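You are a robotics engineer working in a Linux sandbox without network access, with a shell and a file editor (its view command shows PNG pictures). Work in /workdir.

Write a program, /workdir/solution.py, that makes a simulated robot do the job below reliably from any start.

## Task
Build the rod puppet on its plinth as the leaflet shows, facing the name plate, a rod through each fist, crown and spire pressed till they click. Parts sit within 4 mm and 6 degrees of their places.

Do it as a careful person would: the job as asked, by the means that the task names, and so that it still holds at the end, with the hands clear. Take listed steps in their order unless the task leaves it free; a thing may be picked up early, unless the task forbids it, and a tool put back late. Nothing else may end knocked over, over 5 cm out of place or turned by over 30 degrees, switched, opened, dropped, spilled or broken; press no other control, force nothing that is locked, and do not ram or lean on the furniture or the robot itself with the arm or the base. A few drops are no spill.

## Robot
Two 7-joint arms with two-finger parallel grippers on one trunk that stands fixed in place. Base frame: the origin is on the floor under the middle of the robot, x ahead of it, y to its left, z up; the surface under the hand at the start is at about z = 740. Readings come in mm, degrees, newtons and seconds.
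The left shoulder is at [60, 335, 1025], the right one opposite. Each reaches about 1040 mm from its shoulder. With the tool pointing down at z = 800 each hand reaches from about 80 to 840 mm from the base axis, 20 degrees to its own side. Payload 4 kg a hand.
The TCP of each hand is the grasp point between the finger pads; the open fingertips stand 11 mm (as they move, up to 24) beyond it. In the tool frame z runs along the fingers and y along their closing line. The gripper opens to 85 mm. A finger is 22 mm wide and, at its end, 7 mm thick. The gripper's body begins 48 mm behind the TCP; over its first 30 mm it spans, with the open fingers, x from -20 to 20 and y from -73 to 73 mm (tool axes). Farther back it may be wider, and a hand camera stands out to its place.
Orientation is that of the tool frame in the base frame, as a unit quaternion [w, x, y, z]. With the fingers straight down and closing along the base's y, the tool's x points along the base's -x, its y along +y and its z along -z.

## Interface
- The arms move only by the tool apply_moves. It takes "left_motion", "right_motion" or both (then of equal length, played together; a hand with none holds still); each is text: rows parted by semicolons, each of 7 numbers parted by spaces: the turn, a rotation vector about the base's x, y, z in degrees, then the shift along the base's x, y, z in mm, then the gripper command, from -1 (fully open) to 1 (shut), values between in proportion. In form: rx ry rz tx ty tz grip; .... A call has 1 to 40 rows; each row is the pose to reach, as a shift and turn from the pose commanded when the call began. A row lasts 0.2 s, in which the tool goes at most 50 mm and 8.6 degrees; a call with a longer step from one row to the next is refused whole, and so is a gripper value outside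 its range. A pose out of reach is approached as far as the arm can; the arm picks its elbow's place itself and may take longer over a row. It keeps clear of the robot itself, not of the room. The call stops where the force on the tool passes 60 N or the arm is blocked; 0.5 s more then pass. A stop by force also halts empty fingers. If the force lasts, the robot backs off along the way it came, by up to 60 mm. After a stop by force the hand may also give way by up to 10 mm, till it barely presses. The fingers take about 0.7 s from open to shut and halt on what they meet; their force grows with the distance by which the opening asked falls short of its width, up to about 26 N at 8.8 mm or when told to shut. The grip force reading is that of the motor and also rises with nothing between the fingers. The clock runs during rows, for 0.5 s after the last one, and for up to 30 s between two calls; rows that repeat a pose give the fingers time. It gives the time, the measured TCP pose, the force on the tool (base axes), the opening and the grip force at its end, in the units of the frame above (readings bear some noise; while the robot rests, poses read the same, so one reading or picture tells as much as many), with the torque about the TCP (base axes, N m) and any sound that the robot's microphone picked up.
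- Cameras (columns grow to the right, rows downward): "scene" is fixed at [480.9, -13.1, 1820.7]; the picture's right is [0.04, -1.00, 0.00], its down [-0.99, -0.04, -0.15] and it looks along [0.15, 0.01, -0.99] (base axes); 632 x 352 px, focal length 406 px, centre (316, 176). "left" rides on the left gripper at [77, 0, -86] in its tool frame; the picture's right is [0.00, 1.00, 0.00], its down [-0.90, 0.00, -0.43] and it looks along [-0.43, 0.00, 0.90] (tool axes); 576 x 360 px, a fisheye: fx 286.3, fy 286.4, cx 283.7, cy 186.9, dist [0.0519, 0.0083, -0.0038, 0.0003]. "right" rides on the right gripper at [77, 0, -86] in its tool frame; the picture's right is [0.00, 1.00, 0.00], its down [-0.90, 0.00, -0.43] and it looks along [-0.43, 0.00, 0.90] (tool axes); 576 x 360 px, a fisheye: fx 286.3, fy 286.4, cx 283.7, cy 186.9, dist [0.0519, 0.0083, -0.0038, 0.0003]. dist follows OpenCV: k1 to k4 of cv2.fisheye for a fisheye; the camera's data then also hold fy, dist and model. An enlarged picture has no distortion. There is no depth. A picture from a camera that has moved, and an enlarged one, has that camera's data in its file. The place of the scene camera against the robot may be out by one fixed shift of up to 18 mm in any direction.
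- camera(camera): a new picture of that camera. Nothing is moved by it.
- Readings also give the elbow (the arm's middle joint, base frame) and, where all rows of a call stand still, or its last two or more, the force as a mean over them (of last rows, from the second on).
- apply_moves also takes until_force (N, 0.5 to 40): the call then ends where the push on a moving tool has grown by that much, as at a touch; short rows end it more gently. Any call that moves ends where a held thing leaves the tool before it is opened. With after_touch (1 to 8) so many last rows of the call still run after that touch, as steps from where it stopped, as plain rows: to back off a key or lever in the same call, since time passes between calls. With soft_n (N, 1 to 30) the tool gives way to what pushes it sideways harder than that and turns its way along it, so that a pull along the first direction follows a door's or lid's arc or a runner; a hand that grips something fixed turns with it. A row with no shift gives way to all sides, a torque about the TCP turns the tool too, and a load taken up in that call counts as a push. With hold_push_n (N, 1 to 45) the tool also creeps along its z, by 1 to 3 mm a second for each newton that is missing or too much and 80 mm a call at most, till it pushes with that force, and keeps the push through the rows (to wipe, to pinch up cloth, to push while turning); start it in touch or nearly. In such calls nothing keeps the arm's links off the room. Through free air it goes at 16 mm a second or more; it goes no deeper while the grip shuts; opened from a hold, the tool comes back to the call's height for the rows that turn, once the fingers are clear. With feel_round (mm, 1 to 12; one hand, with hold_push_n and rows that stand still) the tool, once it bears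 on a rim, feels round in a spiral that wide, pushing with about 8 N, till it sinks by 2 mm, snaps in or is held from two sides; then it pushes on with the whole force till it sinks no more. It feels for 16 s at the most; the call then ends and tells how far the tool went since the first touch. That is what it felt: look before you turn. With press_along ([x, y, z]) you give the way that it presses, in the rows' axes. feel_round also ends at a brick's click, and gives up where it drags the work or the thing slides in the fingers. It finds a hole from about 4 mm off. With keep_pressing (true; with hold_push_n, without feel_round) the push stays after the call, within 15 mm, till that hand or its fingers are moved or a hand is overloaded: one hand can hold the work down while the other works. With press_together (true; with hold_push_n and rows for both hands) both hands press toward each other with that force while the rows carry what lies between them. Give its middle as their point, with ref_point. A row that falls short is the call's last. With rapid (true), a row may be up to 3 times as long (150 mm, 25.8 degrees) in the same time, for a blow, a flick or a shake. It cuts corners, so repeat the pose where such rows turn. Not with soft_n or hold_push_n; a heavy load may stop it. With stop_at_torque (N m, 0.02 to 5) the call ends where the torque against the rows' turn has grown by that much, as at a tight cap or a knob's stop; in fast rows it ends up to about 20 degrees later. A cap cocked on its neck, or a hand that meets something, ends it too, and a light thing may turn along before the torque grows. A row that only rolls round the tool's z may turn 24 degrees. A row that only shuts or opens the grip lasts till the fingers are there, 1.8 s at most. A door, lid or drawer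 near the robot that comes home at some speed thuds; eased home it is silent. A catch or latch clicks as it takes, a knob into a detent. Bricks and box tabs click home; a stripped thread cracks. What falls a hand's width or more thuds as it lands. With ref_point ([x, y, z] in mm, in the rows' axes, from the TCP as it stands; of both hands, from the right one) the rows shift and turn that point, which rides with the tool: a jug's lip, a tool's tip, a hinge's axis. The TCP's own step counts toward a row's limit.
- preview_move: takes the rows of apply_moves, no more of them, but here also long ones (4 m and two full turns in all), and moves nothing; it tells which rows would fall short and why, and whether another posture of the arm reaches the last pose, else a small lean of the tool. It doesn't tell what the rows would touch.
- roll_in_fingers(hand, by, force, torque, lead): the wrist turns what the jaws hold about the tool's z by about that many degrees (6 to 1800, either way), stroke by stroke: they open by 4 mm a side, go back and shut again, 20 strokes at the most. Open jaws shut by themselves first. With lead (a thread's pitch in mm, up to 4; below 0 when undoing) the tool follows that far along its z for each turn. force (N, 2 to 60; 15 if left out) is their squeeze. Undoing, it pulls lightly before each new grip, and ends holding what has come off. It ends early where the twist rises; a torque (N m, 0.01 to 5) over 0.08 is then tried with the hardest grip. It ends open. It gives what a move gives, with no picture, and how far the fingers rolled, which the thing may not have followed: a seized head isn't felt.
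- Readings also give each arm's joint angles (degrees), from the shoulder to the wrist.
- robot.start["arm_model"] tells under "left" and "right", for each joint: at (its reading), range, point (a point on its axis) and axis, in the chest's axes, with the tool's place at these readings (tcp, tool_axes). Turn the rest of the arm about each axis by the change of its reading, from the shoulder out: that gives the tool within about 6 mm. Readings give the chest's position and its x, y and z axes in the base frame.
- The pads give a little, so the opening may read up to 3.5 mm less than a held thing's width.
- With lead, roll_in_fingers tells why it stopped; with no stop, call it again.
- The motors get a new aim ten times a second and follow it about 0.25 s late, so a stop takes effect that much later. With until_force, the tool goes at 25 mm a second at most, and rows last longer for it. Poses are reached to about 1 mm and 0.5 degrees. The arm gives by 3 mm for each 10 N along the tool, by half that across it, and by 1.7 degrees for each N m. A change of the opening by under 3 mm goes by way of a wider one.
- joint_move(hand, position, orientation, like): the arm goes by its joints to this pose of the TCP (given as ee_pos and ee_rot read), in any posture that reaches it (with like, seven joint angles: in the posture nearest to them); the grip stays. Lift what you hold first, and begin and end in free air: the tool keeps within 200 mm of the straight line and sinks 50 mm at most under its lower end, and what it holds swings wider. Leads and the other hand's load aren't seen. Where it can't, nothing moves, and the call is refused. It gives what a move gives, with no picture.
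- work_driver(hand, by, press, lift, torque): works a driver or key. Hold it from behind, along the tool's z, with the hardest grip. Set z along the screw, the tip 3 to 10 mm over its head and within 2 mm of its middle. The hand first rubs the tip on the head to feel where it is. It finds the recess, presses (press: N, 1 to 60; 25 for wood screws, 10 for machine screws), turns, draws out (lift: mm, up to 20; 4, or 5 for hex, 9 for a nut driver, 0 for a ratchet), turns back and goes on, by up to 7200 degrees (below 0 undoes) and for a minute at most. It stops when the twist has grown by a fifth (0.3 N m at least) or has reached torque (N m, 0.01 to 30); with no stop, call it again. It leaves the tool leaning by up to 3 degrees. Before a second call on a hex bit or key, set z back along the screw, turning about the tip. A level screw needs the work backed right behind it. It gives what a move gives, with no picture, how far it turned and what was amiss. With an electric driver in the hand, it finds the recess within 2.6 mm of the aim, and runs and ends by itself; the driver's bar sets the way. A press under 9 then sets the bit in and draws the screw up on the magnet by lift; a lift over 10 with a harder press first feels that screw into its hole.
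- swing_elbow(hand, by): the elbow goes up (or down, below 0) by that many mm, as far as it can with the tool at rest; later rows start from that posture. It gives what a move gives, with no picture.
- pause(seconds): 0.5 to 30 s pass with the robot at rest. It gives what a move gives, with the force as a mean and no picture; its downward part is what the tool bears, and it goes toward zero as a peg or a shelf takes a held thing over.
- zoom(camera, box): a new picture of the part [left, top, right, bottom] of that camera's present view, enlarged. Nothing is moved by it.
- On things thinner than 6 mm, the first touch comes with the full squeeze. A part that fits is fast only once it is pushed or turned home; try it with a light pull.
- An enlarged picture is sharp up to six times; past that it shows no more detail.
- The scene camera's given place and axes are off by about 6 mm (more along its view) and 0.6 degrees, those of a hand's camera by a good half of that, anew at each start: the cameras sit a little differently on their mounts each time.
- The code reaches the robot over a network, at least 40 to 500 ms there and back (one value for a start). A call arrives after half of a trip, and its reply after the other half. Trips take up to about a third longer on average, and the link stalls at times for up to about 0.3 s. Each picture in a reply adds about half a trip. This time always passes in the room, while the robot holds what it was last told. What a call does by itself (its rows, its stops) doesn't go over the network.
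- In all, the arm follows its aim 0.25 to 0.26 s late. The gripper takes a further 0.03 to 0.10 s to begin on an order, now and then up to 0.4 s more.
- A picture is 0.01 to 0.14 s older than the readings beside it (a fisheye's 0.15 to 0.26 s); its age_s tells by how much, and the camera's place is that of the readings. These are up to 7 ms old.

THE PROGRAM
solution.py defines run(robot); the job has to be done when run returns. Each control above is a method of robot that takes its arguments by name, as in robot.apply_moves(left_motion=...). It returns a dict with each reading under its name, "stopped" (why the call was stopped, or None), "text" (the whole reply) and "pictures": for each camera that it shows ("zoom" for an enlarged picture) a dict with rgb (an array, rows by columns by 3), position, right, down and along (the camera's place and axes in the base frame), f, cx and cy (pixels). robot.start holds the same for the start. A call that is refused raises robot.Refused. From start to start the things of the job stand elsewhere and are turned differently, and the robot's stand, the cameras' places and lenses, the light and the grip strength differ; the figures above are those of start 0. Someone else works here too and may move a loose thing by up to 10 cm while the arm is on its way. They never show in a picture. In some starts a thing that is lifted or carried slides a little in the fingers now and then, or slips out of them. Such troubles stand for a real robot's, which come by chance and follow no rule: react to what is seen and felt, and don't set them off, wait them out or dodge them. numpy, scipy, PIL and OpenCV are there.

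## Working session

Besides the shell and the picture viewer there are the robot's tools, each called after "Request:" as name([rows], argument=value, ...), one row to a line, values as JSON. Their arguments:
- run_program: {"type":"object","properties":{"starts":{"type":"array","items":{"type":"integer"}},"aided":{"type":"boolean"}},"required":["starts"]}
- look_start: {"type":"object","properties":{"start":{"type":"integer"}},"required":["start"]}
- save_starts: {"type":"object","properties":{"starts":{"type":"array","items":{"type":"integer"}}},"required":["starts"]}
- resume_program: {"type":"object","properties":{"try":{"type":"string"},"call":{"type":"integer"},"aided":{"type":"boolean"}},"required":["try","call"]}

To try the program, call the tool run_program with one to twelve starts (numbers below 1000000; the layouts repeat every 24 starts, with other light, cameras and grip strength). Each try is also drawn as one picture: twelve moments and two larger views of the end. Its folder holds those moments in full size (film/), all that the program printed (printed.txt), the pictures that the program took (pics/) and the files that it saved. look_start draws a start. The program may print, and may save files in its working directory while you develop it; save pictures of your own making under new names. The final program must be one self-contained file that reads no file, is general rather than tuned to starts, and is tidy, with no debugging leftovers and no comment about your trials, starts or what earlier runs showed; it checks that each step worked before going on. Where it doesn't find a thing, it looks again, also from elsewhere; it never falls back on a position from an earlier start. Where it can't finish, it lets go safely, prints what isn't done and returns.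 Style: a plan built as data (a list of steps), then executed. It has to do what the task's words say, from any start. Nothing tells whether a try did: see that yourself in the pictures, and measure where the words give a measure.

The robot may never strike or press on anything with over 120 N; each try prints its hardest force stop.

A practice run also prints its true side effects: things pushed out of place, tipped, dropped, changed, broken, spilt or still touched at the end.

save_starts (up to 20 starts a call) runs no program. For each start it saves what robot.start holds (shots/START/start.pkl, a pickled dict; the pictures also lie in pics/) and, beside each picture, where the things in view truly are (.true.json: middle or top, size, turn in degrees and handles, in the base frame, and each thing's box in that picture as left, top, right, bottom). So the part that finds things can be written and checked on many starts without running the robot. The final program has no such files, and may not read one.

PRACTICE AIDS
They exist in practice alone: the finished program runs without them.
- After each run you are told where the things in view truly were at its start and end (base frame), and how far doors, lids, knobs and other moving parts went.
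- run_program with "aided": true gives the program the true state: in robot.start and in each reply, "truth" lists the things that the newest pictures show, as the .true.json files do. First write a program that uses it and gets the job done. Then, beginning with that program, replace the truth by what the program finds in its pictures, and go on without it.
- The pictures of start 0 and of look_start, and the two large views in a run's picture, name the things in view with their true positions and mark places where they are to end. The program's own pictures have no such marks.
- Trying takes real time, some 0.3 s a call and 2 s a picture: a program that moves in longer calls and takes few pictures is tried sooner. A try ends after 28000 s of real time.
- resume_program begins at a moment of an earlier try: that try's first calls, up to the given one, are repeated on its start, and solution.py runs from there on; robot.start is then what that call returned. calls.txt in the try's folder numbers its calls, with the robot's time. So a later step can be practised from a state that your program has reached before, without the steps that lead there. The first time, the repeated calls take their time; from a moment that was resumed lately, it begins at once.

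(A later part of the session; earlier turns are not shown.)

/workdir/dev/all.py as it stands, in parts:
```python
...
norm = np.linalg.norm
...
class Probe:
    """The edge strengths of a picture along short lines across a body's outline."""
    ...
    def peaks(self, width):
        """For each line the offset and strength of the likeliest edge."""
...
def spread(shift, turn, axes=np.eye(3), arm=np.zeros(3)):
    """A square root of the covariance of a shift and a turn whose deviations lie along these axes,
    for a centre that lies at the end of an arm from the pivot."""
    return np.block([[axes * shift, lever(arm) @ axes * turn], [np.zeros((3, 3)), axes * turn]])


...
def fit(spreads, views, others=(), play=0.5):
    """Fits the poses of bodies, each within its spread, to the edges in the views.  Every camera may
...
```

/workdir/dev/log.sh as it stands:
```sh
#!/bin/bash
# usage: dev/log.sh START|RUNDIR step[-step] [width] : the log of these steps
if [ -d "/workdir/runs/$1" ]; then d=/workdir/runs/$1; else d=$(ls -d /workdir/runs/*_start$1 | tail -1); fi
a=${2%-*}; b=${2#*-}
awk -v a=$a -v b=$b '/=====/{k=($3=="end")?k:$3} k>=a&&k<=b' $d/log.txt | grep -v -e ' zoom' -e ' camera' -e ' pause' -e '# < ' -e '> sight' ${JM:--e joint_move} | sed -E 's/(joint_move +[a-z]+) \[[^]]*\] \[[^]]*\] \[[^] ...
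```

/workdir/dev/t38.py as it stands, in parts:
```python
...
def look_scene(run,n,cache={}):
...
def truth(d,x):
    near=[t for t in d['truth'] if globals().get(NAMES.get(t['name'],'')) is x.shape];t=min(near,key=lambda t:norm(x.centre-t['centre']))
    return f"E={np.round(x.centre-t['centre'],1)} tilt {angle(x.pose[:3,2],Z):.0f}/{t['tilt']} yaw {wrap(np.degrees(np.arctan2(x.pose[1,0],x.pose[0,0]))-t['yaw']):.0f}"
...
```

View /workdir/dev/t.png

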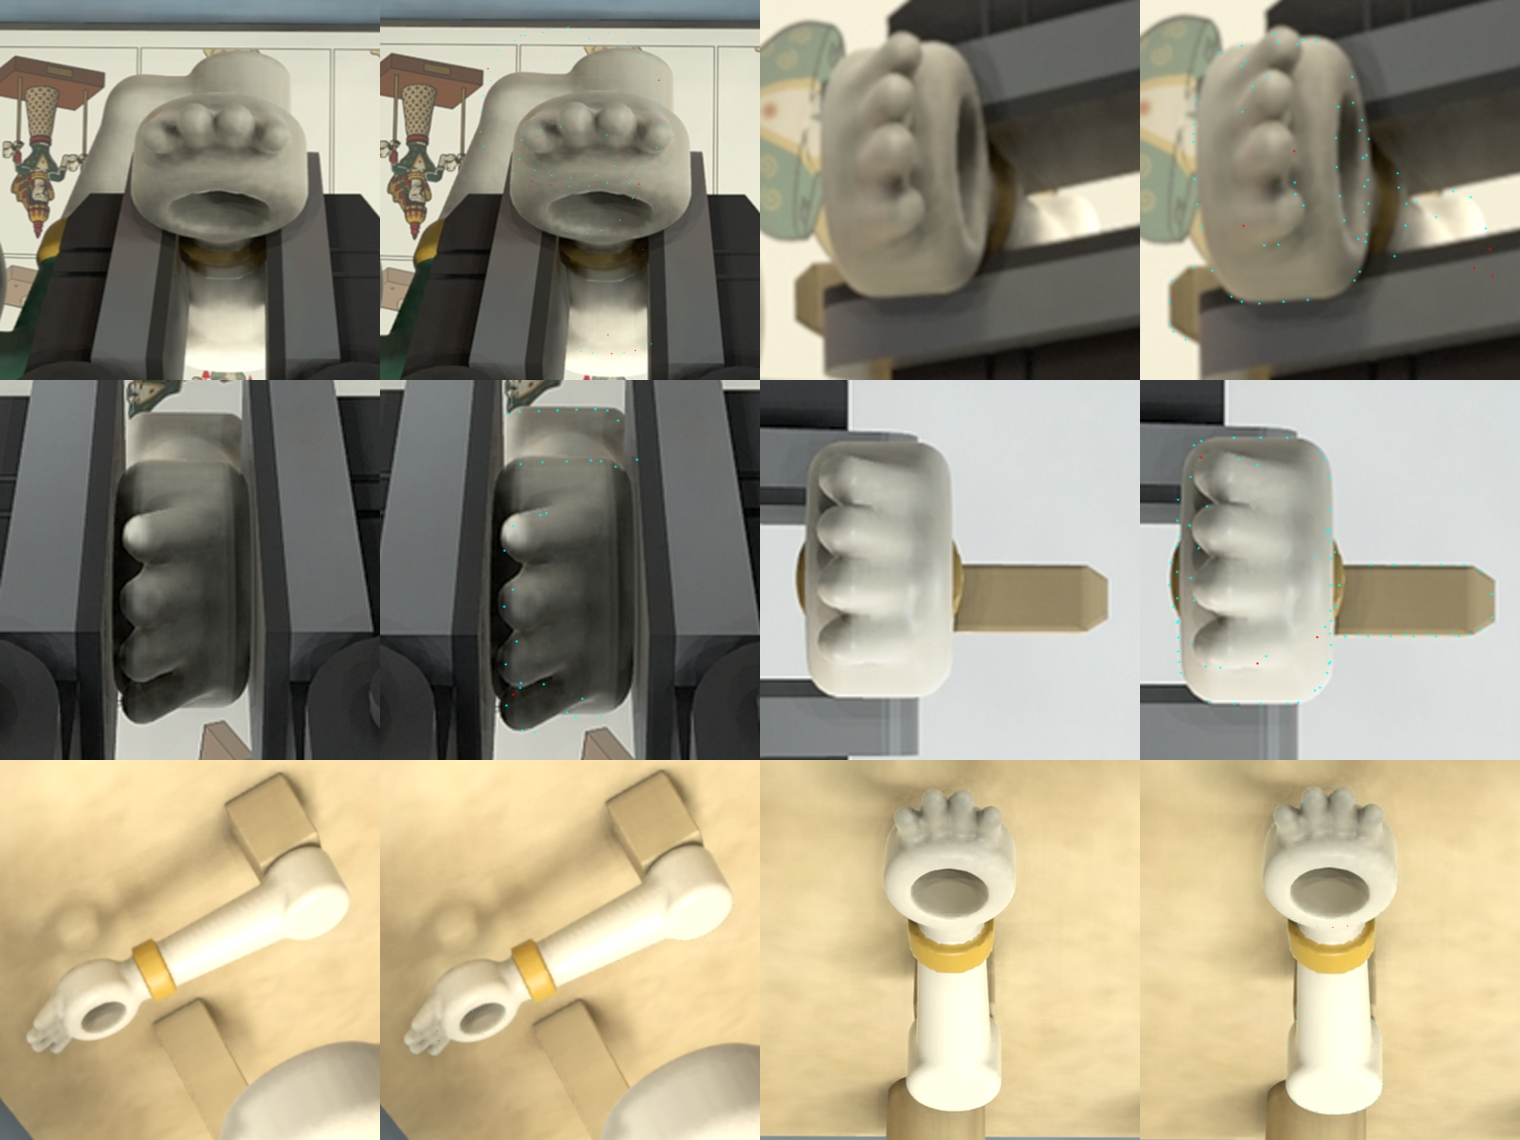

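```bash
cd /workdir; cat > dev/t42.py <<'E'
from t38 import *
def over(run,n,name,picks,size=600,cols=2,refit=True):
    b,V,d=look_scene(run,n);x=b.bodies[name];ims=[]
    for k in picks:
        v=V[k];x.pose=d['after'][name]
        f=fit({x:spread([1.5]*3,[1,1,1]) if refit else spread(.01,.01)},[v],b.scene.known)[x];print(k,f'{f.match:.2f} {f.length:.0f}',truth(d,x),norm(v.eye-x.centre).round())
        p=Probe(x,v,b.scene.known,1.5);o,t=p.peaks(.6);q=p.pixels;m=(q.min(0)+q.max(0))/2;h=max(q.max(0)-q.min(0))/2*1.15+6
        im=cv2.resize(cv2.getRectSubPix((255*(v.rgb/255.)**.75).astype('u1'),(int(2*h),int(2*h)),tuple(m.tolist())),(size,size),interpolation=cv2.INTER_CUBIC)
        for a,oo,tt in zip((q-m+int(2*h)/2)*size/int(2*h),o,t): cv2.circle(im,tuple(a.astype(int).tolist()),2,(0,255,255) if tt*(abs(oo)<.3+1.5*p.blur)>.5 else (255,0,0),-1)
        ims.append(im)
    ims+=[ims[0]*0]*(-len(ims)%cols)
    cv2.imwrite('dev/t.png',np.vstack([np.hstack(ims[i:i+cols]) for i in range(0,len(ims),cols)])[...,::-1])
if __name__=='__main__':
    a=sys.argv;over(a[1],int(a[2]),a[3],[int(i) for i in a[4].split(',')],size=int(a[5]),cols=3)
E
python3 dev/t42.py 026_start115 69 "right forearm" 2,3,6 500
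```

```text
2 0.81 129 E=[-2.3 -0.3 -0.5] tilt 4/3 yaw 1 253.0
3 0.43 138 E=[-2.9 -2.3 -2. ] tilt 4/3 yaw 3 125.0
6 0.65 144 E=[-2.   0.7  0.1] tilt 4/3 yaw -0 296.0
```

View /workdir/dev/t.png

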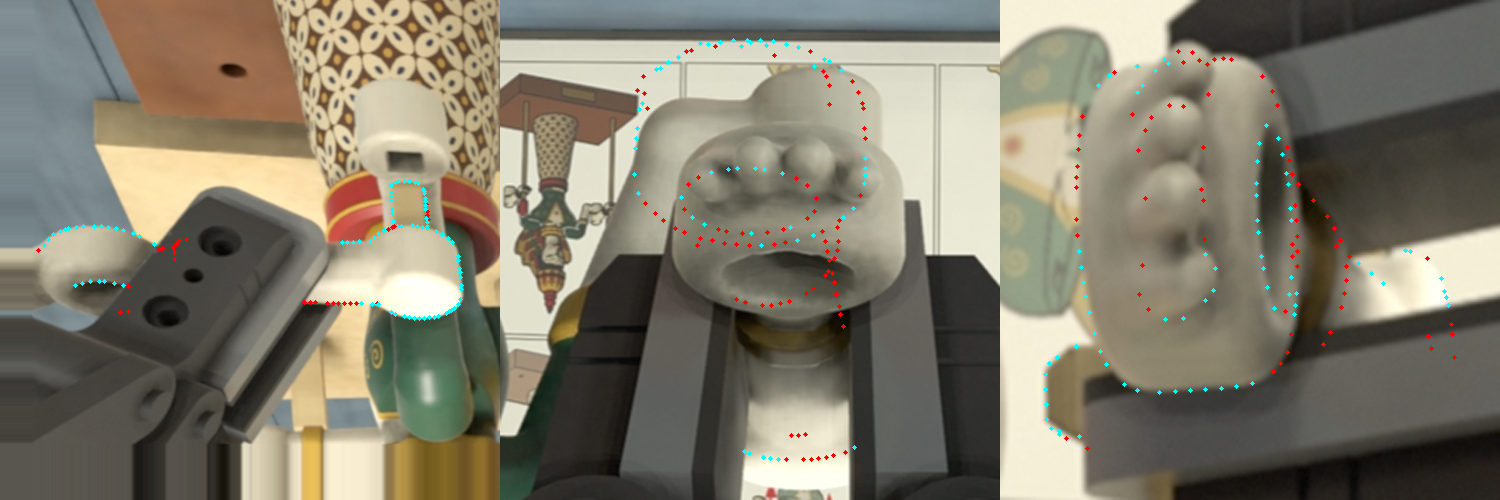

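```bash
cd /workdir; grep -B6 -A3 "falls short" runs/026_start{101,113,115}/log.txt | grep -v -e zoom -e pause | cut -d/ -f2- | sed 's/log.txt.//; s/026_start//' | cut -c1-330 | head -50
```

```text
101/355 797s apply_moves L 21r -0.1 -0.0 -0.2 2.3 0.3 -77.2 1.0 4.0 -> [718.9, -55.2, 930.0] [0.0, 0.6, -0.9] 75.5 
101/   # > settle torso left
101/356 801s apply_moves L 17r 0.4 -0.2 0.3 0.2 -0.1 -10.5 1.0 4.0 -> [719.4, -55.4, 925.3] [0.3, -0.5, 1.4] 75.5 {'stopped': "stopped in row 14 (left hand): the force on the tool changed by as much as was asked; the commanded pose now lies on the row's line, as far along as the tool got", 'stopped in row 14 (left hand)': "the f
101/357 802s apply_moves L 3r 0.0 0.0 0.0 0.0 0.0 0.0 -1.0 -> [719.4, -55.4, 925.3] [0.1, -0.4, 0.2] 85.1 
101/358 804s apply_moves L 7r 0.0 0.0 0.0 -17.6 2.8 17.5 -1.0 8 -> [702.3, -53.1, 943.0] [0.8, 0.2, 0.0] 85.1 
101/359 805s apply_moves L 4r 0.0 0.0 0.0 -28.1 4.5 28.1 -1.0 -> [702.5, -53.0, 942.5] [0.0, 0.7, -0.4] 85.1 {'left hand out of reach, approached as far as the arm can': 'row 1 (row 1: the arm would meet the other arm; short by 13.0 mm and 0.0 degrees)'}
101/   # !! fit_part NoWay the left arm falls short
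101/   # < fit_part cpu 25
101/   # > recover
101/360 807s joint_move  left [708.0, -58.0, 1054.0] [0.03, 0.92, -0.08, 0.38] [11.0, 50.0, -65.0, 69.0, -93.0, -66.0, 110.0] -> [707.6, -58.2, 1053.5] [0.0, 1.0, 0.7] 85.1 3 
--
113/180 414s apply_moves L 5r 0.4 0.2 -0.0 0.3 -0.1 -3.2 1.0 4.0 -> [651.4, -54.1, 1027.4] [0.1, -0.2, -1.1] 55.7 
113/182 419s apply_moves L 16r -0.1 -0.2 0.0 -0.1 0.2 -7.9 1.0 4.0 -> [651.5, -53.1, 1019.5] [-0.2, 0.0, -0.5] 55.7 
113/   # < enter cpu 18
113/183 427s apply_moves L 40r -0.1 -0.2 -0.0 0.8 0.3 -186.0 1.0 4.0 -> [651.7, -53.8, 938.1] [0.6, -1.1, -0.5] 54.6 {'left hand out of reach, approached as far as the arm can': 'row 18 (row 18: the arm would meet the other arm; short by 4.0 mm and 0.0 degrees)'}
113/184 433s apply_moves L 27r 0.0 0.0 0.0 0.0 0.0 125.2 1.0 10 -> [650.6, -53.7, 1063.2] [0.1, -0.1, -1.5] 54.6 
113/   # !! fit_part NoWay the left arm falls short
113/   # < fit_part cpu 18
113/   # > recover
113/185 438s joint_move  left [479.0, 327.0, 1046.0] [0.25, 0.68, 0.67, 0.14] [76.0, 21.0, 108.0, 119.0, -56.0, 55.0, -31.0] -> [478.8, 327.3, 1045.9] [-0.5, 0.3, -1.4] 54.6 7 
--
115/288 625s apply_moves L 4r 0.2 -0.2 -0.0 -0.3 0.0 -2.8 1.0 4.0 -> [718.0, -55.4, 1017.5] [0.0, 0.2, 0.3] 75.6 
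115/290 630s apply_moves L 16r -0.3 -0.2 -0.0 0.2 -0.2 -8.2 1.0 4.0 -> [719.0, -55.6, 1009.1] [-0.9, 0.1, -0.1] 75.6 
115/   # < enter cpu 16
115/291 637s apply_moves L 21r -0.1 0.4 0.0 0.2 -0.4 -77.0 1.0 4.0 -> [718.2, -55.6, 938.8] [0.2, -0.1, -0.4] 75.6 {'left hand out of reach, approached as far as the arm can': 'row 20 (row 20: the arm would meet the other arm; short by 6.0 mm and 0.0 degrees)'}
115/292 642s apply_moves L 24r 0.0 0.0 0.0 0.0 0.0 114.1 1.0 10 -> [718.5, -56.1, 1052.0] [0.5, 0.0, -0.2] 75.6 
115/   # !! fit_part NoWay the left arm falls short
115/   # < fit_part cpu 17
115/   # > recover
115/REFUSED joint_move left [472.0, 427.0, 996.0] [0.07, 0.76, -0.5, 0.4] [-46.0, 18.0, 0.0, 117.0, -59.0, 61.0, 151.0] it found no way there; nothing moved
--
115/322 720s apply_moves L 4r 0.1 -0.1 0.0 -0.2 -0.1 -2.9 1.0 4.0 -> [717.8, -55.8, 1016.5] [-0.4, 0.4, -0.6] 75.6 
115/324 724s apply_moves L 16r -0.2 0.6 -0.1 0.4 0.2 -8.2 1.0 4.0 -> [718.6, -55.5, 1007.0] [-0.1, -0.6, -1.4] 75.6 
115/   # < enter cpu 25
115/325 731s apply_moves L 21r 0.2 -0.1 0.1 0.2 -0.4 -76.5 1.0 4.0 -> [718.7, -55.9, 937.6] [-0.4, 0.3, -1.3] 75.6 {'left hand out of reach, approached as far as the arm can': 'row 20 (row 20: the arm would meet the other arm; short by 6.0 mm and 0.0 degrees)'}
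115/326 736s apply_moves L 24r 0.0 0.0 0.0 0.0 0.0 114.8 1.0 10 -> [719.1, -54.9, 1052.8] [-0.3, -0.3, -0.4] 75.6 
115/   # !! fit_part NoWay the left arm falls short
115/   # < fit_part cpu 26
115/   # > recover
115/327 743s joint_move  left [472.0, 427.0, 996.0] [0.07, 0.76, -0.5, 0.4] [-46.0, 18.0, 0.0, 117.0, -59.0, 61.0, 151.0] -> [471.5, 427.4, 995.6] [0.6, -0.2, -0.3] 75.6 0 
```

```bash
cd /workdir; dev/log.sh 111 10 170 | grep -v -e 'plinth m' -e doubt | head -75
```

```text
===== 10 left hand rod call 1215 sim 2370 real 2698 cpu 617 mem 442
> pickings left hand rod
1216 2382s mv R 2r 0 0 0 0 0 0 -1 -> [493.8,-109,984.1] [0.2,-0.2,0.5] 85.2 
> watch left
look 83: left hand rod m=0.94 L=387 d=[-0.3 -0.6 -0.5] r=[0.2 0.6 0.3] E=[-1.4 0.5 1.6] tilt 1/0
grasp at [0 -6 200] z=[-0.03 0.5 -0.87] y=[1 0.05 0 ] w=13.0; world z=[0.49 -0.04 -0.87]
> grip right left hand rod
1229 2401s mv R 6r 0.2 0.6 0.3 13.6 -2.3 -21.8 0.5 -> [711.6,-390.6,996.8] [-0.1,0.2,0] 23.3 
1230 2404s mv R 9r 0 0 0 15.6 -1.3 -27.9 0.5 5 -> [729,-392.7,969] [-0.3,0.1,0.2] 23.3 
1231 2406s mv R 6r 0 0 0 3.8 0 -7.5 0.5 5 -> [731.6,-391.8,960.8] [0,-0.8,0.2] 23.3 
1232 2407s mv R 2r 0 0 0 0 0 0 1 -> [732,-392.2,961.3] [0.3,-0.5,0.2] 12.9 
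1233 2410s mv R 12r 0 0 0 0 0 65 1 -> [731.7,-392.5,1026] [0,-0.3,-0.1] 12.9 
> fit_part left hand rod right
> watch left
> enter left hand rod right left forearm
look 84: left hand rod m=0.81 L=647 d=[3.3 -1.8 -1.7] r=[-0.7 -2.4 -0.1] E=[2.3 -1.9 -1.3] tilt 2/1
look 84: left forearm m=0.87 L=757 d=[0.4 -1.2 -0.3] r=[0.1 -1.1 0.1] E=[-0.4 -1 1 ] yaw0 tilt 5/5
1242 2427s mv R 11r 0.8 2.1 0 0.7 -1.5 -27.5 1 4 -> [584.5,-217.2,1123.8] [-0.7,0.4,0.2] 12.9 
look 85: left hand rod m=0.79 L=663 d=[0.8 -0.5 -1.5] r=[-0.2 -0.6 -0 ] E=[2.4 -2.1 -2.1] tilt 1/2
look 85: left forearm m=0.86 L=789 d=[0.2 -1.1 0.1] r=[0.2 0.2 0 ] E=[-0.6 -0.9 1 ] yaw0 tilt 5/5
1248 2432s mv R 3r 0.1 0.8 0 0 0.1 -5.5 1 4 -> [584.3,-217.3,1118.9] [0.7,-0.2,0.5] 12.9 
look 86: left hand rod m=0.76 L=670 d=[0.8 -0.3 -0.7] r=[-0.2 -0.5 0 ] E=[2.8 -2.5 -3 ] tilt 1/2
look 86: left forearm m=0.86 L=786 d=[0.2 -1.2 0.1] r=[0.1 0.2 -0 ] E=[-0.6 -1 1 ] yaw0 tilt 5/5
1254 2436s mv R 2r 0.3 0.6 0 0.2 0 0.4 1 4 -> [584.4,-217.2,1118.9] [-0.6,0.3,0.3] 12.9 
1255 2438s mv R 4r 0.4 -0.2 0 0.1 0 -3 1 4 -> [584.5,-217.1,1115.9] [0.2,0.1,0.1] 12.9 
1257 2443s mv R 16r -0.4 -0.2 -0.1 0 -0.1 -8 1 4 -> [584.6,-217.2,1107.9] [-0.7,0.4,0] 12.9 
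1258 2450s mv R 33r -0.1 0.3 0 -0.8 1.4 -125.7 1 4 -> [584.6,-216,982.8] [-0.3,0.6,-0.7] 12.9 
> enter left hand rod right plinth
look 87: left hand rod m=0.79 L=558 d=[-0.1 -0.2 -1.9] r=[-0.1 -0.1 0.1] E=[2.9 -3 -5 ] tilt 0/3
1264 2457s mv R 2r 0.2 0.1 0 -0.1 -0.5 -1.3 1 4 -> [583.8,-216,980.8] [0.3,0.1,0.5] 12.9 
1265 2459s mv R 4r 0.2 0.1 0 0.1 -0.2 -2.8 1 4 -> [583.6,-216.9,977.5] [-0.5,-0.8,-0.4] 12.9 
1267 2464s mv R 15r -0.2 -0.3 0 0.2 0.3 -7.6 1 4 -> [584.6,-216.5,971.5] [0.2,-0.3,2.3] 12.9 
1268 2465s mv R 4r 0.2 0.1 0 -0.3 0 -9.6 1 4 -> [584.5,-216.6,971.5] [0.2,0,-0.1] 12.9 TOUCH 3
> settle left hand rod right
1270 2468s mv R 31r 0 -0.3 0.1 -0.3 0 -20.6 1 4 -> [583.5,-216.7,971.5] [0.4,-0.2,0.2] 12.9 TOUCH 5
look 88: left hand rod m=0.86 L=526 d=[-4.4 1.1 -0.3] r=[0.7 2.3 -0 ] E=[-1.1 -1.1 -4.7] tilt 3/4
1277 2476s mv R 4r -0.7 -2.6 0 -0.5 0.1 0.6 1 4 -> [583.3,-216.6,972] [0.4,-0.1,0.9] 12.9 
1278 2478s mv R 32r 0.1 0.4 -0.1 0.3 0.2 -21.2 1 5 -> [583.5,-216.3,971.2] [-1.3,0.2,0.8] 12.9 TOUCH 6
look 89: left hand rod m=0.84 L=515 d=[-0.5 -0.2 -0.1] r=[-0.1 0.3 -0 ] E=[-0.4 -1.4 -5 ] tilt 0/1
1285 2486s mv R 2r 0.2 -0.1 0 0.2 0.3 -0.5 1 5 -> [583.6,-215.8,971.2] [-0.6,0,2.1] 12.9 
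1286 2489s mv R 31r 0 0.1 0.1 0.1 -0.2 -20.5 1 8 -> [584.7,-215.9,971.2] [0.9,0.2,0.4] 12.9 TOUCH 11
look 90: left hand rod m=0.83 L=522 d=[-1.9 0.2 -0.2] r=[-0 1.3 0.1] E=[-0.9 -1.4 -5.2] tilt 1/2
1293 2497s mv R 3r 0 -1.5 0 -0.3 -0.4 -0.1 1 8 -> [583.3,-217.3,971] [-0.4,0.8,-0.7] 12.9 
!! settle Trouble the left hand rod sticks above its seat
1294 2505s mv R 38r 0 0 0 0 0 180.8 1 10 -> [583.3,-217,1151.3] [0.6,0.6,0.7] 12.9 
> recover
> fit_part left hand rod right
> watch left
> enter left hand rod right left forearm
look 91: left hand rod m=0.80 L=634 d=[1.7 -0.9 2.7] r=[-0.4 -0.8 -0 ] E=[1.5 -1.6 -3 ] tilt 1/1
look 91: left forearm m=0.42 L=776 d=[0 0 0] r=[0 0 0] E=[-9.8 -4.8 0.9] yaw-10 tilt 5/5
!! sight Lost the left forearm can't be made out
1301 2514s mv R 2r 0 0 0 0 0 0 1 10 -> [583.3,-216.3,1158.6] [-0.2,-1.3,0.7] 12.9 
> recover
surveyed; missing: []
> fit_part left hand rod right
> watch left
> enter left hand rod right left forearm
look 92: left hand rod m=0.79 L=434 d=[-1.2 2.3 1.8] r=[1.2 1 0.2] E=[-1.6 0.3 -1.5] tilt 1/2
look 92: left forearm m=0.34 L=748 d=[0 0 0] r=[0 0 0] E=[-8.8 -4.2 1.3] yaw-10 tilt 5/5
!! sight Lost the left forearm can't be made out
1377 2654s mv R 2r 0 0 0 0 0 0 1 10 -> [585.1,-212,1156.3] [-0.3,-0.1,-0.5] 12.9 
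> recover
surveyed; missing: ['right hand rod']
> fit_part left hand rod right
> watch left
> enter left hand rod right left forearm
look 93: left hand rod m=0.79 L=593 d=[1.4 -0.1 2.5] r=[0.1 -0.4 0.2] E=[-0.5 0 1.1] tilt 0/0
look 93: left forearm m=0.39 L=691 d=[0 0 0] r=[0 0 0] E=[-8.1 -4.5 1.6] yaw-10 tilt 5/5
!! sight Lost the left forearm can't be made out
1454 2813s mv R 2r 0 0 0 0 0 0 1 10 -> [585.4,-210.7,1155.4] [0,0.4,-0.1] 12.9 
> recover
> set_down right
1460 2834s mv R 10r 0 0 0 0 0 -33 1 4 -> [770.9,-583,790.9] [-0.6,0.7,0] 12.9 
1461 2839s mv R 21r 0 0 0 0 0 -20 1 4 -> [770.8,-583.5,770.7] [0.9,0.3,2.1] 12.9 
```

```bash
cd /workdir; dev/log.sh 111 10-11 150 | grep -v -e 'plinth m' -e doubt | sed -n '76,135p' | grep -v "^[0-9]"; echo; dev/log.sh 111 0 150 | grep -B8 -A3 '!!'; dev/log.sh 111 4 150 | grep -B5 -A3 '!!' ;  dev/log.sh 111 5 170 | grep -B7 -A1 '!!'
```

```text
surveyed; missing: ['right hand rod']
> pickings left hand rod
> watch left
look 94: left hand rod m=0.97 L=580 d=[-0.3 -0.1 0.4] r=[0 -0 0] E=[-1 0.1 1.9] tilt 0/0
grasp at [3 -2 193] z=[-0.52 0.48 -0.71] y=[-0.68 -0.74 0 ] w=13.0; world z=[0.55 0.45 -0.71]
> grip right left hand rod
> fit_part left hand rod right
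> watch left
> enter left hand rod right left forearm
look 95: left hand rod m=0.81 L=834 d=[-0.4 0.2 0.3] r=[0.3 -0.1 0.1] E=[-1.1 -1.1 2 ] tilt 0/0
look 95: left forearm m=0.88 L=542 d=[7.3 3 0.2] r=[0.2 0.1 10.5] E=[-1 -1.5 1.7] yaw+0 tilt 5/5
look 96: left hand rod m=0.83 L=888 d=[-0.3 -0 -0.1] r=[-0 0 0] E=[-0.9 -1.4 1.4] tilt 0/0
look 96: left forearm m=0.91 L=488 d=[3.4 6.5 0.1] r=[0.2 -0.1 0.2] E=[-0.9 -1.6 1.6] yaw+0 tilt 5/5
> enter left hand rod right plinth
look 97: left hand rod m=0.77 L=828 d=[0.1 0.4 -0.4] r=[-0 -0 0.1] E=[-0.6 -0.2 1.3] tilt 0/0
> settle left hand rod right
> check left hand rod
look 98: left hand rod m=0.92 L=1070 d=[0.6 0.2 0.4] r=[-0.4 0.3 -0.1] E=[-0.3 -0.7 2.1] tilt 1/1
look 98: left forearm m=0.88 L=620 d=[-3.8 4.4 0.3] r=[-0.2 0.1 -8.2] E=[-1.1 -0.8 1.7] yaw+0 tilt 5/5
===== 11 right hand rod call 1580 sim 3055 real 3406 cpu 737 mem 442
> pickings right hand rod
!! pickings Lost the right hand rod wasn't found
> recover
surveyed; missing: ['right hand rod']
> pickings right hand rod
!! pickings Lost the right hand rod wasn't found
> recover
surveyed; missing: ['right hand rod']
> pickings right hand rod
!! pickings Lost the right hand rod wasn't found
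> recover
surveyed; missing: ['right hand rod']
> pickings right hand rod
!! pickings Lost the right hand rod wasn't found
> recover
surveyed; missing: ['right hand rod']
> pickings right hand rod

97 258s mv L 5r 0 0 0 2.2 -5.2 -5.5 0.5 5 -> [811.4,32.2,880.8] [0.3,-0.6,0.7] 19.6 
98 259s mv L 2r 0 0 0 0 0 0 1 -> [811.8,32.5,881] [1.2,1.3,0.5] 10.1 
99 262s mv L 12r 0 0 0 0 0 65 1 -> [811.9,31.7,946.1] [-0.7,0.3,-0.8] 10.1 
> fit_part centre rod left
> watch right
> enter centre rod left plinth
SLID [-0.5 -1.2 -20 ] 28 deg
look 2: centre rod m=0.48 L=670 d=[-0.1 0.1 1.9] r=[0.1 -0 -0.2] E=[-0.2 -0 -19.3] tilt 0/0
!! sight Trouble the centre rod can't be made out
110 287s mv L 2r 0 0 0 0 0 0 1 10 -> [579.6,-119.4,931.4] [0.4,0.4,-1.1] 10.1 
> recover
> fit_part centre rod left
===== 4 wing call 294 sim 671 real 998 cpu 298 mem 431
> pickings wing
!! pickings NoWay no hand can pick up the wing
> make_room wing
> slide_tray body tray
> watch right
--
look 29: torso m=0.81 L=1630 d=[0.3 -0 1.1] r=[-0.2 0.2 -0.4] E=[-1.4 -0.1 0 ] yaw+0 tilt 0/0
doubt 0.31
> watch right
look 30: wing m=0.67 L=1795 d=[-0.7 1.3 -0.2] r=[-1.3 -0.1 0.4] E=[-1.9 0.5 0.6] yaw+0 tilt 1/1
look 30: torso m=0.54 L=2847 d=[1 -2.1 0.7] r=[1 -0.2 -0.7] E=[-0.6 -2.3 -0.8] yaw0 tilt 1/0
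!! sight Lost the torso can't be made out
409 880s mv L 8r 0 0 0 0 0 33 1 10 -> [597.7,-105.9,1022.6] [0.6,-0.8,-0.7] 7.9 
> recover
surveyed; missing: []
> grip left collar
624 1271s mv L 6r 0.1 -0.2 -1.2 1.8 -11.1 -21.6 0 -> [665.4,411.9,803.2] [0.6,-0.2,0.2] 44.1 
625 1273s mv L 8r 0 0 0 0.3 -15.9 -27.8 0 5 -> [666.6,395.9,776.1] [-0.3,0,0.4] 44.1 
626 1275s mv L 6r 0 0 0 -0.3 -3.8 -7.1 0 5 -> [665.5,392.7,768.1] [0.1,0.3,0.8] 44.1 
627 1276s mv L 2r 0 0 0 0 0 0 1 -> [667.4,394.6,773.9] [-0.1,1.5,7] 0 
628 1278s mv L 4r 0 0 0 0 0 0 0 -> [667.2,394.8,774] [1,-0.5,-0.7] 43.9 
629 1280s mv L 7r 0 0 0 -0.1 19.7 34.9 0 -> [664.7,411.9,803.4] [0.6,-0.1,-0.5] 43.9 
!! grip Lost the fingers didn't close on the collar
> recover
```

```bash
cd /workdir; dev/log.sh 113 6-7 170 | grep -v -e 'plinth m' -e doubt -e '^[0-9].* 1 2.5 ' | head -90
```

```text
===== 6 left upper arm call 482 sim 981 real 1276 cpu 306 mem 435
> pickings left upper arm
483 997s mv R 2r 0 0 0 0 0 0 -1 -> [638.5,-46.4,1030] [0.4,0.9,0.5] 85.3 
> watch left
look 36: left upper arm m=0.90 L=483 d=[-0.2 -0.9 -0.7] r=[-1.1 0.5 0.4] E=[-0.1 0.1 1.3] yaw0 tilt 90/90
grasp at [2 18 -1] z=[0 -1 0.03] y=[0.04 0.03 1 ] w=26.7; world z=[-0.01 -0.02 -1 ]
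> grip right left upper arm
!! grip Trouble the fingers have no room at the left upper arm
> recover
> pickings left upper arm
> watch left
look 37: left upper arm m=0.86 L=508 d=[-0.1 0.2 -0 ] r=[-0.5 -0.1 0 ] E=[-0.2 0.3 1.3] yaw0 tilt 90/90
grasp at [2 20 -1] z=[0 -1 0.01] y=[0.05 0.01 1 ] w=26.7; world z=[0 -0.01 -1 ]
> grip right left upper arm
499 1025s mv R 6r -0.5 -0.1 0 -0.2 0.5 -25.1 0.1 -> [699.2,-408.1,828.8] [-0.5,-0.2,-0.8] 36.6 
500 1027s mv R 8r 0 0 0 0.1 -0.4 -32 0.1 5 -> [699.1,-409.3,796.5] [0,0.4,-0.2] 36.6 
501 1029s mv R 5r 0 0 0 0 0.1 -7.3 0.1 5 -> [699.4,-409.1,790.3] [-0.5,-0.7,0.4] 36.6 
502 1030s mv R 2r 0 0 0 0 0 0 1 -> [699.1,-409.6,790.3] [-0.3,-0.2,0.7] 26.5 
503 1032s mv R 12r 0 0 0 0 0 65 1 -> [698.4,-409.6,836.7] [0.7,-0.9,0.1] 0 {'stopped': 'stopped in row 10 (right hand): the held thing left the tool; the commanded pose i
> recover
504 1034s mv R 2r 0 0 0 0 0 0 -1 -> [698.3,-409.3,836] [0.4,0.1,0.2] 85.2 
surveyed; missing: []
> pickings left upper arm
> watch left
look 38: left upper arm m=0.93 L=572 d=[-0.8 -0.8 -0 ] r=[-1.9 -0.1 0.4] E=[-0.3 0.4 1.1] yaw+1 tilt 90/90
grasp at [-1 21 -1] z=[-0.03 -1 0 ] y=[0 0 -1] w=26.6; world z=[0.02 -0.01 -1 ]
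> grip right left upper arm
573 1188s mv R 6r -1.9 -0.1 0.4 -0.4 1.9 -25 0.1 -> [756.8,-467.6,829.7] [0.1,-0.5,1.2] 36.4 
574 1190s mv R 9r 0 0 0 0.6 -0.4 -32 0.1 5 -> [757.7,-467.7,797.7] [-0.8,0.5,0.4] 36.4 
575 1192s mv R 6r 0 0 0 0.4 0 -8.2 0.1 5 -> [758.5,-467.9,789.2] [0,0.5,1.4] 36.4 
576 1193s mv R 2r 0 0 0 0 0 0 1 -> [758.5,-468,789.2] [-0.4,-0.6,-0.7] 26.4 
577 1196s mv R 12r 0 0 0 0 0 65 1 -> [758.1,-467.1,854.6] [0.1,0.2,-0.1] 26.4 
> hand_over right
look 39: left upper arm m=0.74 L=316 d=[0.1 0.3 -0.9] r=[0.7 -1.7 -0.2] E=[-0.5 -0.8 0.5] yaw+0 tilt 64/64
grasp at [60 10 -38] z=[-0.97 -0.26 0 ] y=[0 0 1] w=15.0; world z=[0.95 0.2 -0.23]
> grip left left upper arm
590 1229s mv L 6r 0.7 -1.7 -0.3 23.6 5.6 -10.3 0.4 -> [444.4,-42.4,1043.7] [-0.2,-0.8,-0.2] 25 
591 1231s mv L 8r 0 0 0 30.5 6.5 -7.3 0.4 5 -> [473.9,-37.7,1035.5] [-0.1,-0.4,1] 25 
592 1233s mv L 5r 0 0 0 7.4 1.9 -1.4 0.4 5 -> [481,-35.2,1035.2] [0.2,-0.3,-0.3] 25 
593 1234s mv L 2r 0 0 0 0 0 0 1 -> [481,-35.1,1035.1] [-0.6,1.1,0.8] 15 
594 1235s mv R 3r 0 0 0 0 0 0 0.1 -> [540.4,-0.2,1059.7] [0.4,-0.1,0.5] 36.3 
595 1237s mv R 7r 0 0 0 0.9 -10.5 22.7 0.1 8 -> [540.8,-10.8,1082.8] [0,-0.3,0.3] 36.3 
596 1239s mv R 4r 0 0 0 1.5 -16.8 36.3 0.1 -> [542.3,-26.8,1119.3] [0.9,-0.3,0.2] 36.3 
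> fit_part left upper arm left
> watch right
597 1240s mv R 2r 0 0 0 0 0 0 -1 -> [542.3,-26.7,1119] [0,0.9,0] 85.4 
> enter left upper arm left torso
look 40: left upper arm m=0.71 L=960 d=[-1.3 0.2 0.8] r=[0 -0.6 -1.5] E=[-0.2 0.6 0.2] yaw0 tilt 1/0
look 40: torso m=0.82 L=919 d=[-0.6 -0.1 -0.1] r=[-0.3 -0.6 -0 ] E=[0.3 0.3 0.3] yaw+0 tilt 1/0
look 41: left upper arm m=0.74 L=943 d=[-0.5 0.4 -0.2] r=[0.1 0.2 -0.4] E=[0.1 1.1 0.1] yaw0 tilt 0/0
look 41: torso m=0.81 L=768 d=[0.6 -0.3 0.2] r=[0.4 0.3 -0.6] E=[0.1 0.7 0.1] yaw0 tilt 0/0
look 42: left upper arm m=0.76 L=854 d=[0 0 0] r=[0.2 -0 0 ] E=[-0 0.6 0.1] yaw0 tilt 0/0
look 42: torso m=0.80 L=682 d=[0.4 0.3 -0.1] r=[0.9 -0.3 -2.3] E=[-1.1 2.3 -0.2] yaw-2 tilt 1/0
> settle left upper arm left
629 1295s mv L 3r 0 0 0 0 0 0 0.4 -> [681.6,31.3,893.7] [-0.5,-0.4,-0.3] 24.2 
630 1297s mv L 7r 0 0 0 3.8 24.7 0.3 0.4 8 -> [684.6,55.8,893] [-0.2,-0.1,0.1] 24.2 
631 1298s mv L 4r 0 0 0 6 39.5 0.4 0.4 -> [690.8,94.8,894.2] [-0.4,0.2,0.1] 24.2 
> check left upper arm
look 43: left upper arm m=0.90 L=876 d=[-0.5 -0 -0.9] r=[-2.8 0.7 -0.4] E=[-0.4 1.3 0.2] yaw+0 tilt 3/2
look 43: torso m=0.85 L=633 d=[0.7 0.1 0 ] r=[-1 0.2 1.6] E=[-1 1 -0.3] yaw+0 tilt 0/0
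===== 7 right upper arm call 636 sim 1299 real 1597 cpu 400 mem 435
> pickings right upper arm
> watch left
637 1303s mv L 2r 0 0 0 0 0 0 -1 -> [690.8,94.7,894.4] [-0.3,-0.5,0.1] 85.1 
look 44: right upper arm m=0.86 L=510 d=[-0.7 0.4 -0 ] r=[3.5 2.1 -0.4] E=[-0.4 1.5 1.9] yaw0 tilt 90/90
grasp at [8 19 15] z=[-0.05 -0.97 -0.23] y=[-0.99 0.08 -0.15] w=31.9; world z=[0.13 0.19 -0.97]
> grip right right upper arm
652 1334s mv R 6r 3.5 2.1 -0.4 5.3 0.6 -24.3 0 -> [677.8,-418.7,827.3] [-0.1,0.1,0.9] 41.7 
653 1336s mv R 8r 0 0 0 4 6.1 -31.1 0 5 -> [681,-412.6,795.9] [0.7,0.4,-0.1] 41.7 
654 1337s mv R 5r 0 0 0 1.4 1.1 -7.6 0 5 -> [682.8,-412.5,788.6] [-0.2,-0.1,0.1] 41.7 
655 1339s mv R 2r 0 0 0 0 0 0 1 -> [682.7,-413.9,792.5] [-2.3,-1.2,6.6] 25.3 
656 1341s mv R 4r 0 0 0 0 0 0 0 -> [682.8,-413.9,792.2] [-0.1,-0.1,1.2] 42.3 
657 1343s mv R 6r 0 0 0 -5.5 -7.3 38.7 0 -> [677.1,-419.5,828.2] [0,-0.4,-0.4] 42.3 
!! grip Lost the fingers didn't close on the right upper arm
> recover
658 1344s mv R 2r 0 0 0 0 0 0 -1 -> [677.1,-419.4,828.1] [-0.5,-0.4,-0.2] 85.2 
surveyed; missing: []
> pickings right upper arm
> watch left
look 45: right upper arm m=0.85 L=498 d=[-1.1 0.4 0.2] r=[-1.5 1.5 -0.6] E=[-0.5 1.8 1.8] yaw+0 tilt 90/90
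grasp at [6 19 13] z=[0.04 -0.99 -0.16] y=[-0.97 -0 -0.25] w=31.3; world z=[0.15 0.1 -0.98]
> grip right right upper arm
726 1490s mv R 5r -1.5 1.5 -0.6 4.6 5.4 -22.8 0 -> [681.2,-413.2,827.7] [0,0,0.5] 41.1 
727 1493s mv R 9r 0 0 0 4.6 3.1 -31.5 0 5 -> [686.6,-409.3,796.4] [0.1,-0.1,0.8] 41.1 
728 1494s mv R 6r 0 0 0 1.3 0.7 -7.9 0 5 -> [687.9,-408.7,788.3] [0.6,0,1.1] 41.1 
729 1496s mv R 2r 0 0 0 0 0 0 1 -> [687.6,-409.4,788.7] [-0.1,-2.1,1.9] 28.4 
730 1498s mv R 12r 0 0 0 0 0 65 1 -> [688.1,-408.9,817.6] [-1.1,0.5,0.2] 0.2 {'stopped': 'stopped in row 7 (right hand): the held thing left the tool; the commanded pose 
> recover
731 1500s mv R 2r 0 0 0 0 0 0 -1 -> [687.9,-408.9,817.7] [-0.5,-0.2,0.7] 85.1 
surveyed; missing: []
```

```bash
cd /workdir; grep -h -A1 SLID runs/026_*/log.txt | grep -v '^--' | paste - - | sed 's/  */ /g; s/\[ /[/g; s/#//g' | cut -c1-170; dev/log.sh 100 5 170 | grep -B9 -A1 '!!'; dev/log.sh 115 4-5 170 | grep -B12 -A1 '!!' | grep -v -e plinth -e doubt
```

```text
  SLID [-0.7 -0.3 -0.3] 1 deg	  look 6: skirt m=0.89 L=1024 d=[-0. -0.4 -0.1] r=[0.1 0. -2.2] E=[-1.5 -0.3 1. ] tilt 0/0
  SLID [-1. -1.4 -1.3] 1 deg	  look 23: wing m=0.76 L=657 d=[0.6 -1.4 0.7] r=[0.3 0.7 0.5] E=[-1.5 0. -0.3] yaw-0 tilt 31/31
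  SLID [0.5 0.8 2.4] 3 deg	  look 39: left upper arm m=0.54 L=590 d=[-1.5 -0.5 -2.2] r=[-1.4 0.3 -2. ] E=[-1.4 -0.2 -0.4] yaw+1 tilt 1/0
  SLID [0.8 2.1 3.7] 1 deg	  look 43: left upper arm m=0.62 L=833 d=[-0.5 -2.2 -2.7] r=[-0.1 -0.4 -1.7] E=[-0. -2.8 -0.5] yaw-1 tilt 1/1
  SLID [1.7 2.4 2.7] 1 deg	  look 46: left upper arm m=0.77 L=734 d=[-0.1 0.3 -0.5] r=[0.1 0.2 0.2] E=[0.4 -0.2 1.1] yaw+1 tilt 2/3
  SLID [0.3 -1.1 0.1] 19 deg	  look 67: right forearm m=0.63 L=414 d=[-0.5 0.5 -0.3] r=[1.4 -3.7 -1.2] E=[-0.4 0.3 0.9] yaw-5 tilt 18/2
  SLID [1.9 1.9 0.3] 16 deg	  look 68: right forearm m=0.64 L=393 d=[-1.2 0.1 -1. ] r=[-1.4 2.2 0.1] E=[-0.2 1.2 -0.4] yaw+0 tilt 10/13
  SLID [0.4 0.5 0.3] 1 deg	  look 17: torso m=0.76 L=1775 d=[0.5 -0.2 0.1] r=[-0.1 -0.2 0. ] E=[-0.2 -0.3 1.4] yaw+0 tilt 1/1
  SLID [-1.2 -0.6 0.7] 3 deg	  look 22: wing m=0.80 L=942 d=[1.1 -0.1 -0.2] r=[-0.3 0.1 0. ] E=[0. -0.2 0.9] yaw-0 tilt 3/2
  SLID [-0. -0.6 0.6] 1 deg	  look 73: spire m=0.75 L=374 d=[0.5 0.5 -0.5] r=[0.4 0.2 0.4] E=[0.4 -0.2 0.9] tilt 0/0
  SLID [1.6 -0.6 -0.4] 14 deg	  look 75: spire m=0.64 L=363 d=[-0.1 0.2 -1. ] r=[-0.1 -0.4 0.5] E=[1.8 -0.8 -1.4] tilt 14/1
  SLID [-0.5 -1.2 -20. ] 28 deg	  look 2: centre rod m=0.48 L=670 d=[-0.1 0.1 1.9] r=[0.1 -0. -0.2] E=[-0.2 -0. -19.3] tilt 0/0
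  SLID [-0.1 0.3 -1.6] 21 deg	  look 3: centre rod m=0.58 L=695 d=[0.1 0. 1.4] r=[-0. 0. 0.1] E=[-0.2 0.4 -18.7] tilt 0/0
  SLID [-0.7 -0.3 1.3] 1 deg	  look 26: wing m=0.75 L=853 d=[0.1 0.6 -1.3] r=[0. -0.1 -0. ] E=[-4. 2.4 1.7] yaw-0 tilt 2/1
  SLID [1.3 -1.5 2.6] 2 deg	  look 31: wing m=0.70 L=926 d=[0.1 -0.5 -0. ] r=[-0. -0.1 -0. ] E=[-0.2 -1.7 3.5] yaw+1 tilt 2/0
  SLID [1.3 0.1 -0.6] 1 deg	  look 64: right upper arm m=0.74 L=569 d=[-1. -0.2 -1.7] r=[0.1 -0. -0.2] E=[-0.4 1. 0.2] yaw+0 tilt 3/2
  SLID [0. 2. 0.8] 1 deg	  look 67: left forearm m=0.72 L=571 d=[-0.2 -0.3 -1.7] r=[0.4 -0.1 -0.6] E=[-0.6 0.9 -0.6] yaw+1 tilt 0/1
  SLID [-0.1 0.1 1.6] 0 deg	  look 70: left forearm m=0.68 L=623 d=[0.9 0.7 -1.4] r=[1. -0.4 -0.1] E=[0.4 1.3 0.8] yaw+0 tilt 4/3
  SLID [-0.1 1. 1. ] 1 deg	  look 73: left forearm m=0.68 L=529 d=[-0.1 -0.4 -0.9] r=[-0.2 -0.2 -0. ] E=[-0.1 1.1 0.1] yaw+1 tilt 3/3
  SLID [-0.2 -0.5 -1.3] 0 deg	  look 2: centre rod m=0.76 L=808 d=[0.5 0.2 -0. ] r=[0. 0.1 0.4] E=[-0.1 0.1 1. ] tilt 0/0
  SLID [-0.3 -1.7 -1. ] 7 deg	  look 19: torso m=0.78 L=944 d=[1. 0.1 -0.6] r=[0.1 -0.4 0.4] E=[2. -0.4 0.7] yaw-0 tilt 93/93
  SLID [1.9 -1.7 0.2] 1 deg	  look 24: wing m=0.67 L=568 d=[-0.9 0.1 0.8] r=[-0. 0.6 -0.5] E=[0.2 -0.3 0.8] yaw+1 tilt 40/39
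  SLID [0.2 1.8 4.6] 10 deg	  look 26: wing m=0.58 L=921 d=[-0.4 -1.5 -2.5] r=[-3.8 1.9 -0. ] E=[0.7 1.1 1.2] yaw-1 tilt 6/1
  SLID [0.4 -0.8 0.5] 48 deg	  look 2: centre rod m=0.69 L=691 d=[0.1 0.2 0.1] r=[0. -0. 0.3] E=[-0.4 -0.7 2.1] tilt 0/0
  SLID [0.3 0.3 -2.4] 1 deg	  look 28: wing m=0.77 L=1044 d=[-0.2 0. -1.8] r=[0.3 0.1 0.1] E=[0.1 -2.6 -3.1] yaw+0 tilt 0/0
  SLID [1. -1.4 0.3] 0 deg	  look 37: wing m=0.78 L=930 d=[-0.5 0.8 -1.3] r=[-0.2 0. 0.1] E=[0. -0.2 -1.8] yaw-1 tilt 0/0
  SLID [0.1 3.2 -0.2] 2 deg	  look 49: left upper arm m=0.73 L=376 d=[0.3 -0.3 0.1] r=[0. 0. -0.1] E=[0.8 1.6 0.2] yaw+2 tilt 103/102
  SLID [0.3 0. 0. ] 1 deg	  look 63: left forearm m=0.77 L=623 d=[-0.2 0.2 0.4] r=[0.7 -0.1 -0. ] E=[0.1 0.1 0.6] yaw+0 tilt 1/2
  SLID [-0.9 0.3 -0.1] 1 deg	  look 66: right forearm m=0.60 L=687 d=[-0. -0.8 -1.9] r=[-0.2 -0. 0. ] E=[-1.1 -0.9 -1.7] yaw+1 tilt 0/0
  SLID [0.9 -0.3 0.3] 3 deg	  look 70: right forearm m=0.63 L=678 d=[0.6 -0.7 -1.4] r=[0.5 -0.5 0.2] E=[0.1 -1.9 -1.6] yaw+1 tilt 1/2
  SLID [0.6 1.2 2.7] 3 deg	  look 72: right forearm m=0.64 L=736 d=[0.8 -0.3 -0.8] r=[0.6 -0.3 2.4] E=[-0.7 -1. -0.9] yaw+7 tilt 2/2
  SLID [0.5 0.8 -0.2] 1 deg	  look 46: left forearm m=0.74 L=719 d=[0. -0.3 0.3] r=[0. 0.1 0. ] E=[-0.1 0.8 0.8] yaw-0 tilt 1/1
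  SLID [1.5 0.9 -2.5] 1 deg	  look 51: right forearm m=0.86 L=609 d=[-0.9 -0.6 2.2] r=[-0.6 0.7 0. ] E=[0.1 0.9 0.4] yaw-0 tilt 1/0
  SLID [3.3 1.1 -3.1] 2 deg	  look 53: right forearm m=0.84 L=508 d=[-3. -0.6 2.7] r=[0.6 1.6 0. ] E=[0. 1.2 -0.5] yaw+0 tilt 3/3
  SLID [-1. -0.8 0.2] 15 deg	  look 72: crown m=0.74 L=738 d=[-0.2 0.3 -1. ] r=[-0.1 -0.2 -0. ] E=[-0.1 0.1 -0.1] tilt 1/1
  SLID [1.5 0.4 4.5] 3 deg	  look 76: spire m=0.80 L=335 d=[-0.1 -0.2 -4.3] r=[0.1 -0.9 0.3] E=[0.7 0.6 -0.1] tilt 1/1
look 30: collar m=0.80 L=330 d=[0.7 -0.3 0.6] r=[0.7 -0.2 0.1] E=[-0.7 0 0.7] tilt 1/0
grasp at [5 -1 28] z=[-0.26 0.04 -0.97] y=[0.15 0.99 -0 ] w=33.6; world z=[0.17 -0.19 -0.97]
> grip left collar
444 917s mv L 6r 0.7 -0.2 0.1 4.4 -6.1 -23.4 0 -> [654.8,377.5,806.3] [-0.3,-0.2,-0.7] 44.4 
445 920s mv L 8r 0 0 0 5.3 -5.9 -31 0 5 -> [659.4,371.5,776.7] [-0.3,0.4,0.7] 44.4 
446 921s mv L 5r 0 0 0 1.5 -1.9 -7.5 0 5 -> [660.5,369.1,768] [0.9,0.4,-0.9] 44.4 
447 922s mv L 2r 0 0 0 0 0 0 1 -> [664.7,370.3,776.3] [0.6,0.4,0.9] 0 {'stopped': 'stopped in row 2 (left hand): the held thing left the tool; the commanded pose is now t
448 924s mv L 4r 0 0 0 0 0 0 0 -> [664.7,370.1,775.8] [-0.7,-0.4,-0.5] 43.6 
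449 926s mv L 6r -0.3 0.7 -0.1 -10.2 6.6 31.3 0 -> [655.3,378.1,807.5] [0.2,-1.2,-0.2] 43.6 
!! grip Lost the fingers didn't close on the collar
> recover
===== 4 wing call 364 sim 810 real 1051 cpu 235 mem 422
> pickings wing
!! pickings NoWay no hand can pick up the wing
> make_room wing
--
437 930s mv R 6r -0.2 1.7 0.8 4.2 -0.9 -0.3 1 2.5 -> [746.8,-70.5,1019.8] [-0.3,0.1,3.5] 8 
438 932s mv R 19r 0 0 -0.3 -0.4 -0.7 -12.5 1 5 -> [746.9,-71.2,1019.7] [-1.1,-0.2,2] 8 TOUCH 9
look 33: wing m=0.81 L=1028 d=[-0.2 1.3 1.8] r=[-0.6 0.1 -0 ] E=[-0.2 -1.1 -1.4] yaw0 tilt 1/1
look 33: torso m=0.78 L=1486 d=[3.2 0.4 0.6] r=[-0.1 0.4 1.2] E=[-0 1 -0.7] yaw0 tilt 1/2
445 942s mv R 5r 0.4 0.4 0 0.8 -3.4 -0.2 1 5 -> [747.6,-74.5,1019.6] [0.8,0.6,2.5] 8 
446 945s mv R 23r -0.2 -0.3 0 -0.2 -0.1 -14.8 1 8 -> [747.2,-74.7,1019.5] [-0.7,0.6,2] 8 TOUCH 14
look 34: wing m=0.79 L=1021 d=[-0 -0.2 -0.4] r=[-0.5 -0 -0 ] E=[-0.8 -0.6 -1.8] yaw0 tilt 2/1
look 34: torso m=0.74 L=1485 d=[2.9 -1 0.7] r=[0.1 -0.2 -4.8] E=[-0.1 0.8 -0.9] yaw+1 tilt 1/2
453 953s mv R 2r 0.5 -0.1 0 -0.5 -0.7 -0.1 1 8 -> [747.2,-75.1,1019.4] [0.7,-0.4,0.9] 8 
!! settle Trouble the wing sticks above its seat
454 956s mv R 9r 0 0 0 0 0 38.3 1 10 -> [746.9,-75.4,1057.2] [-0.5,0.4,0.2] 8 
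--
537 1082s mv R 4r -0.7 3.5 0 1.7 -0.1 -6 1 4 -> [707,-56.8,997.8] [-0.3,-0.1,-0.6] 33.5 
look 43: collar m=0.68 L=479 d=[-0.2 -0 -0.1] r=[-0.6 0.1 0.3] E=[-0.9 2.4 2.8] tilt 1/3
look 43: centre rod m=0.68 L=1345 d=[0 -0.5 0.3] r=[0 -0.1 0.3] E=[-0.6 1 -1.3] tilt 1/0
543 1086s mv R 2r 0.8 0.2 0 0.4 -0.4 0.4 1 4 -> [707.8,-57.2,998.1] [0.4,0.2,-0.5] 33.5 
544 1088s mv R 4r 0.1 -0.2 0 -0.1 -0.1 -2.8 1 4 -> [706.9,-58.1,996.5] [-0.3,-0.8,-0.6] 33.5 
546 1093s mv R 17r 0.2 -0.2 -0.1 0.3 0.3 -8.5 1 4 -> [707.3,-57.8,988.2] [-0.8,-0.2,-0.8] 33.5 
547 1094s mv R 6r -0.2 0.4 0 -3 0.8 -17.3 1 4 -> [705.7,-57.3,970.2] [0.7,0.4,-0.2] 33.5 
> settle collar right
548 1097s mv R 17r 0 -0.2 0 -0.6 0.3 -10.8 1 4 -> [705.1,-56.6,967.6] [1.2,0.5,0.3] 33.5 TOUCH 11
look 44: collar m=0.76 L=435 d=[-0.9 -0.7 -1.5] r=[-0.9 0.4 -0.2] E=[-1.4 1.8 1 ] tilt 1/2
look 44: centre rod m=0.47 L=1333 d=[2 -1.4 0.1] r=[0.6 1 1 ] E=[2.3 0.2 -1.5] tilt 2/1
!! sight Lost the centre rod can't be made out
555 1107s mv R 14r 0 0 0 0 0 64.6 1 10 -> [704,-56.7,1031.5] [-0.2,-0.7,-0.5] 33.5 
```

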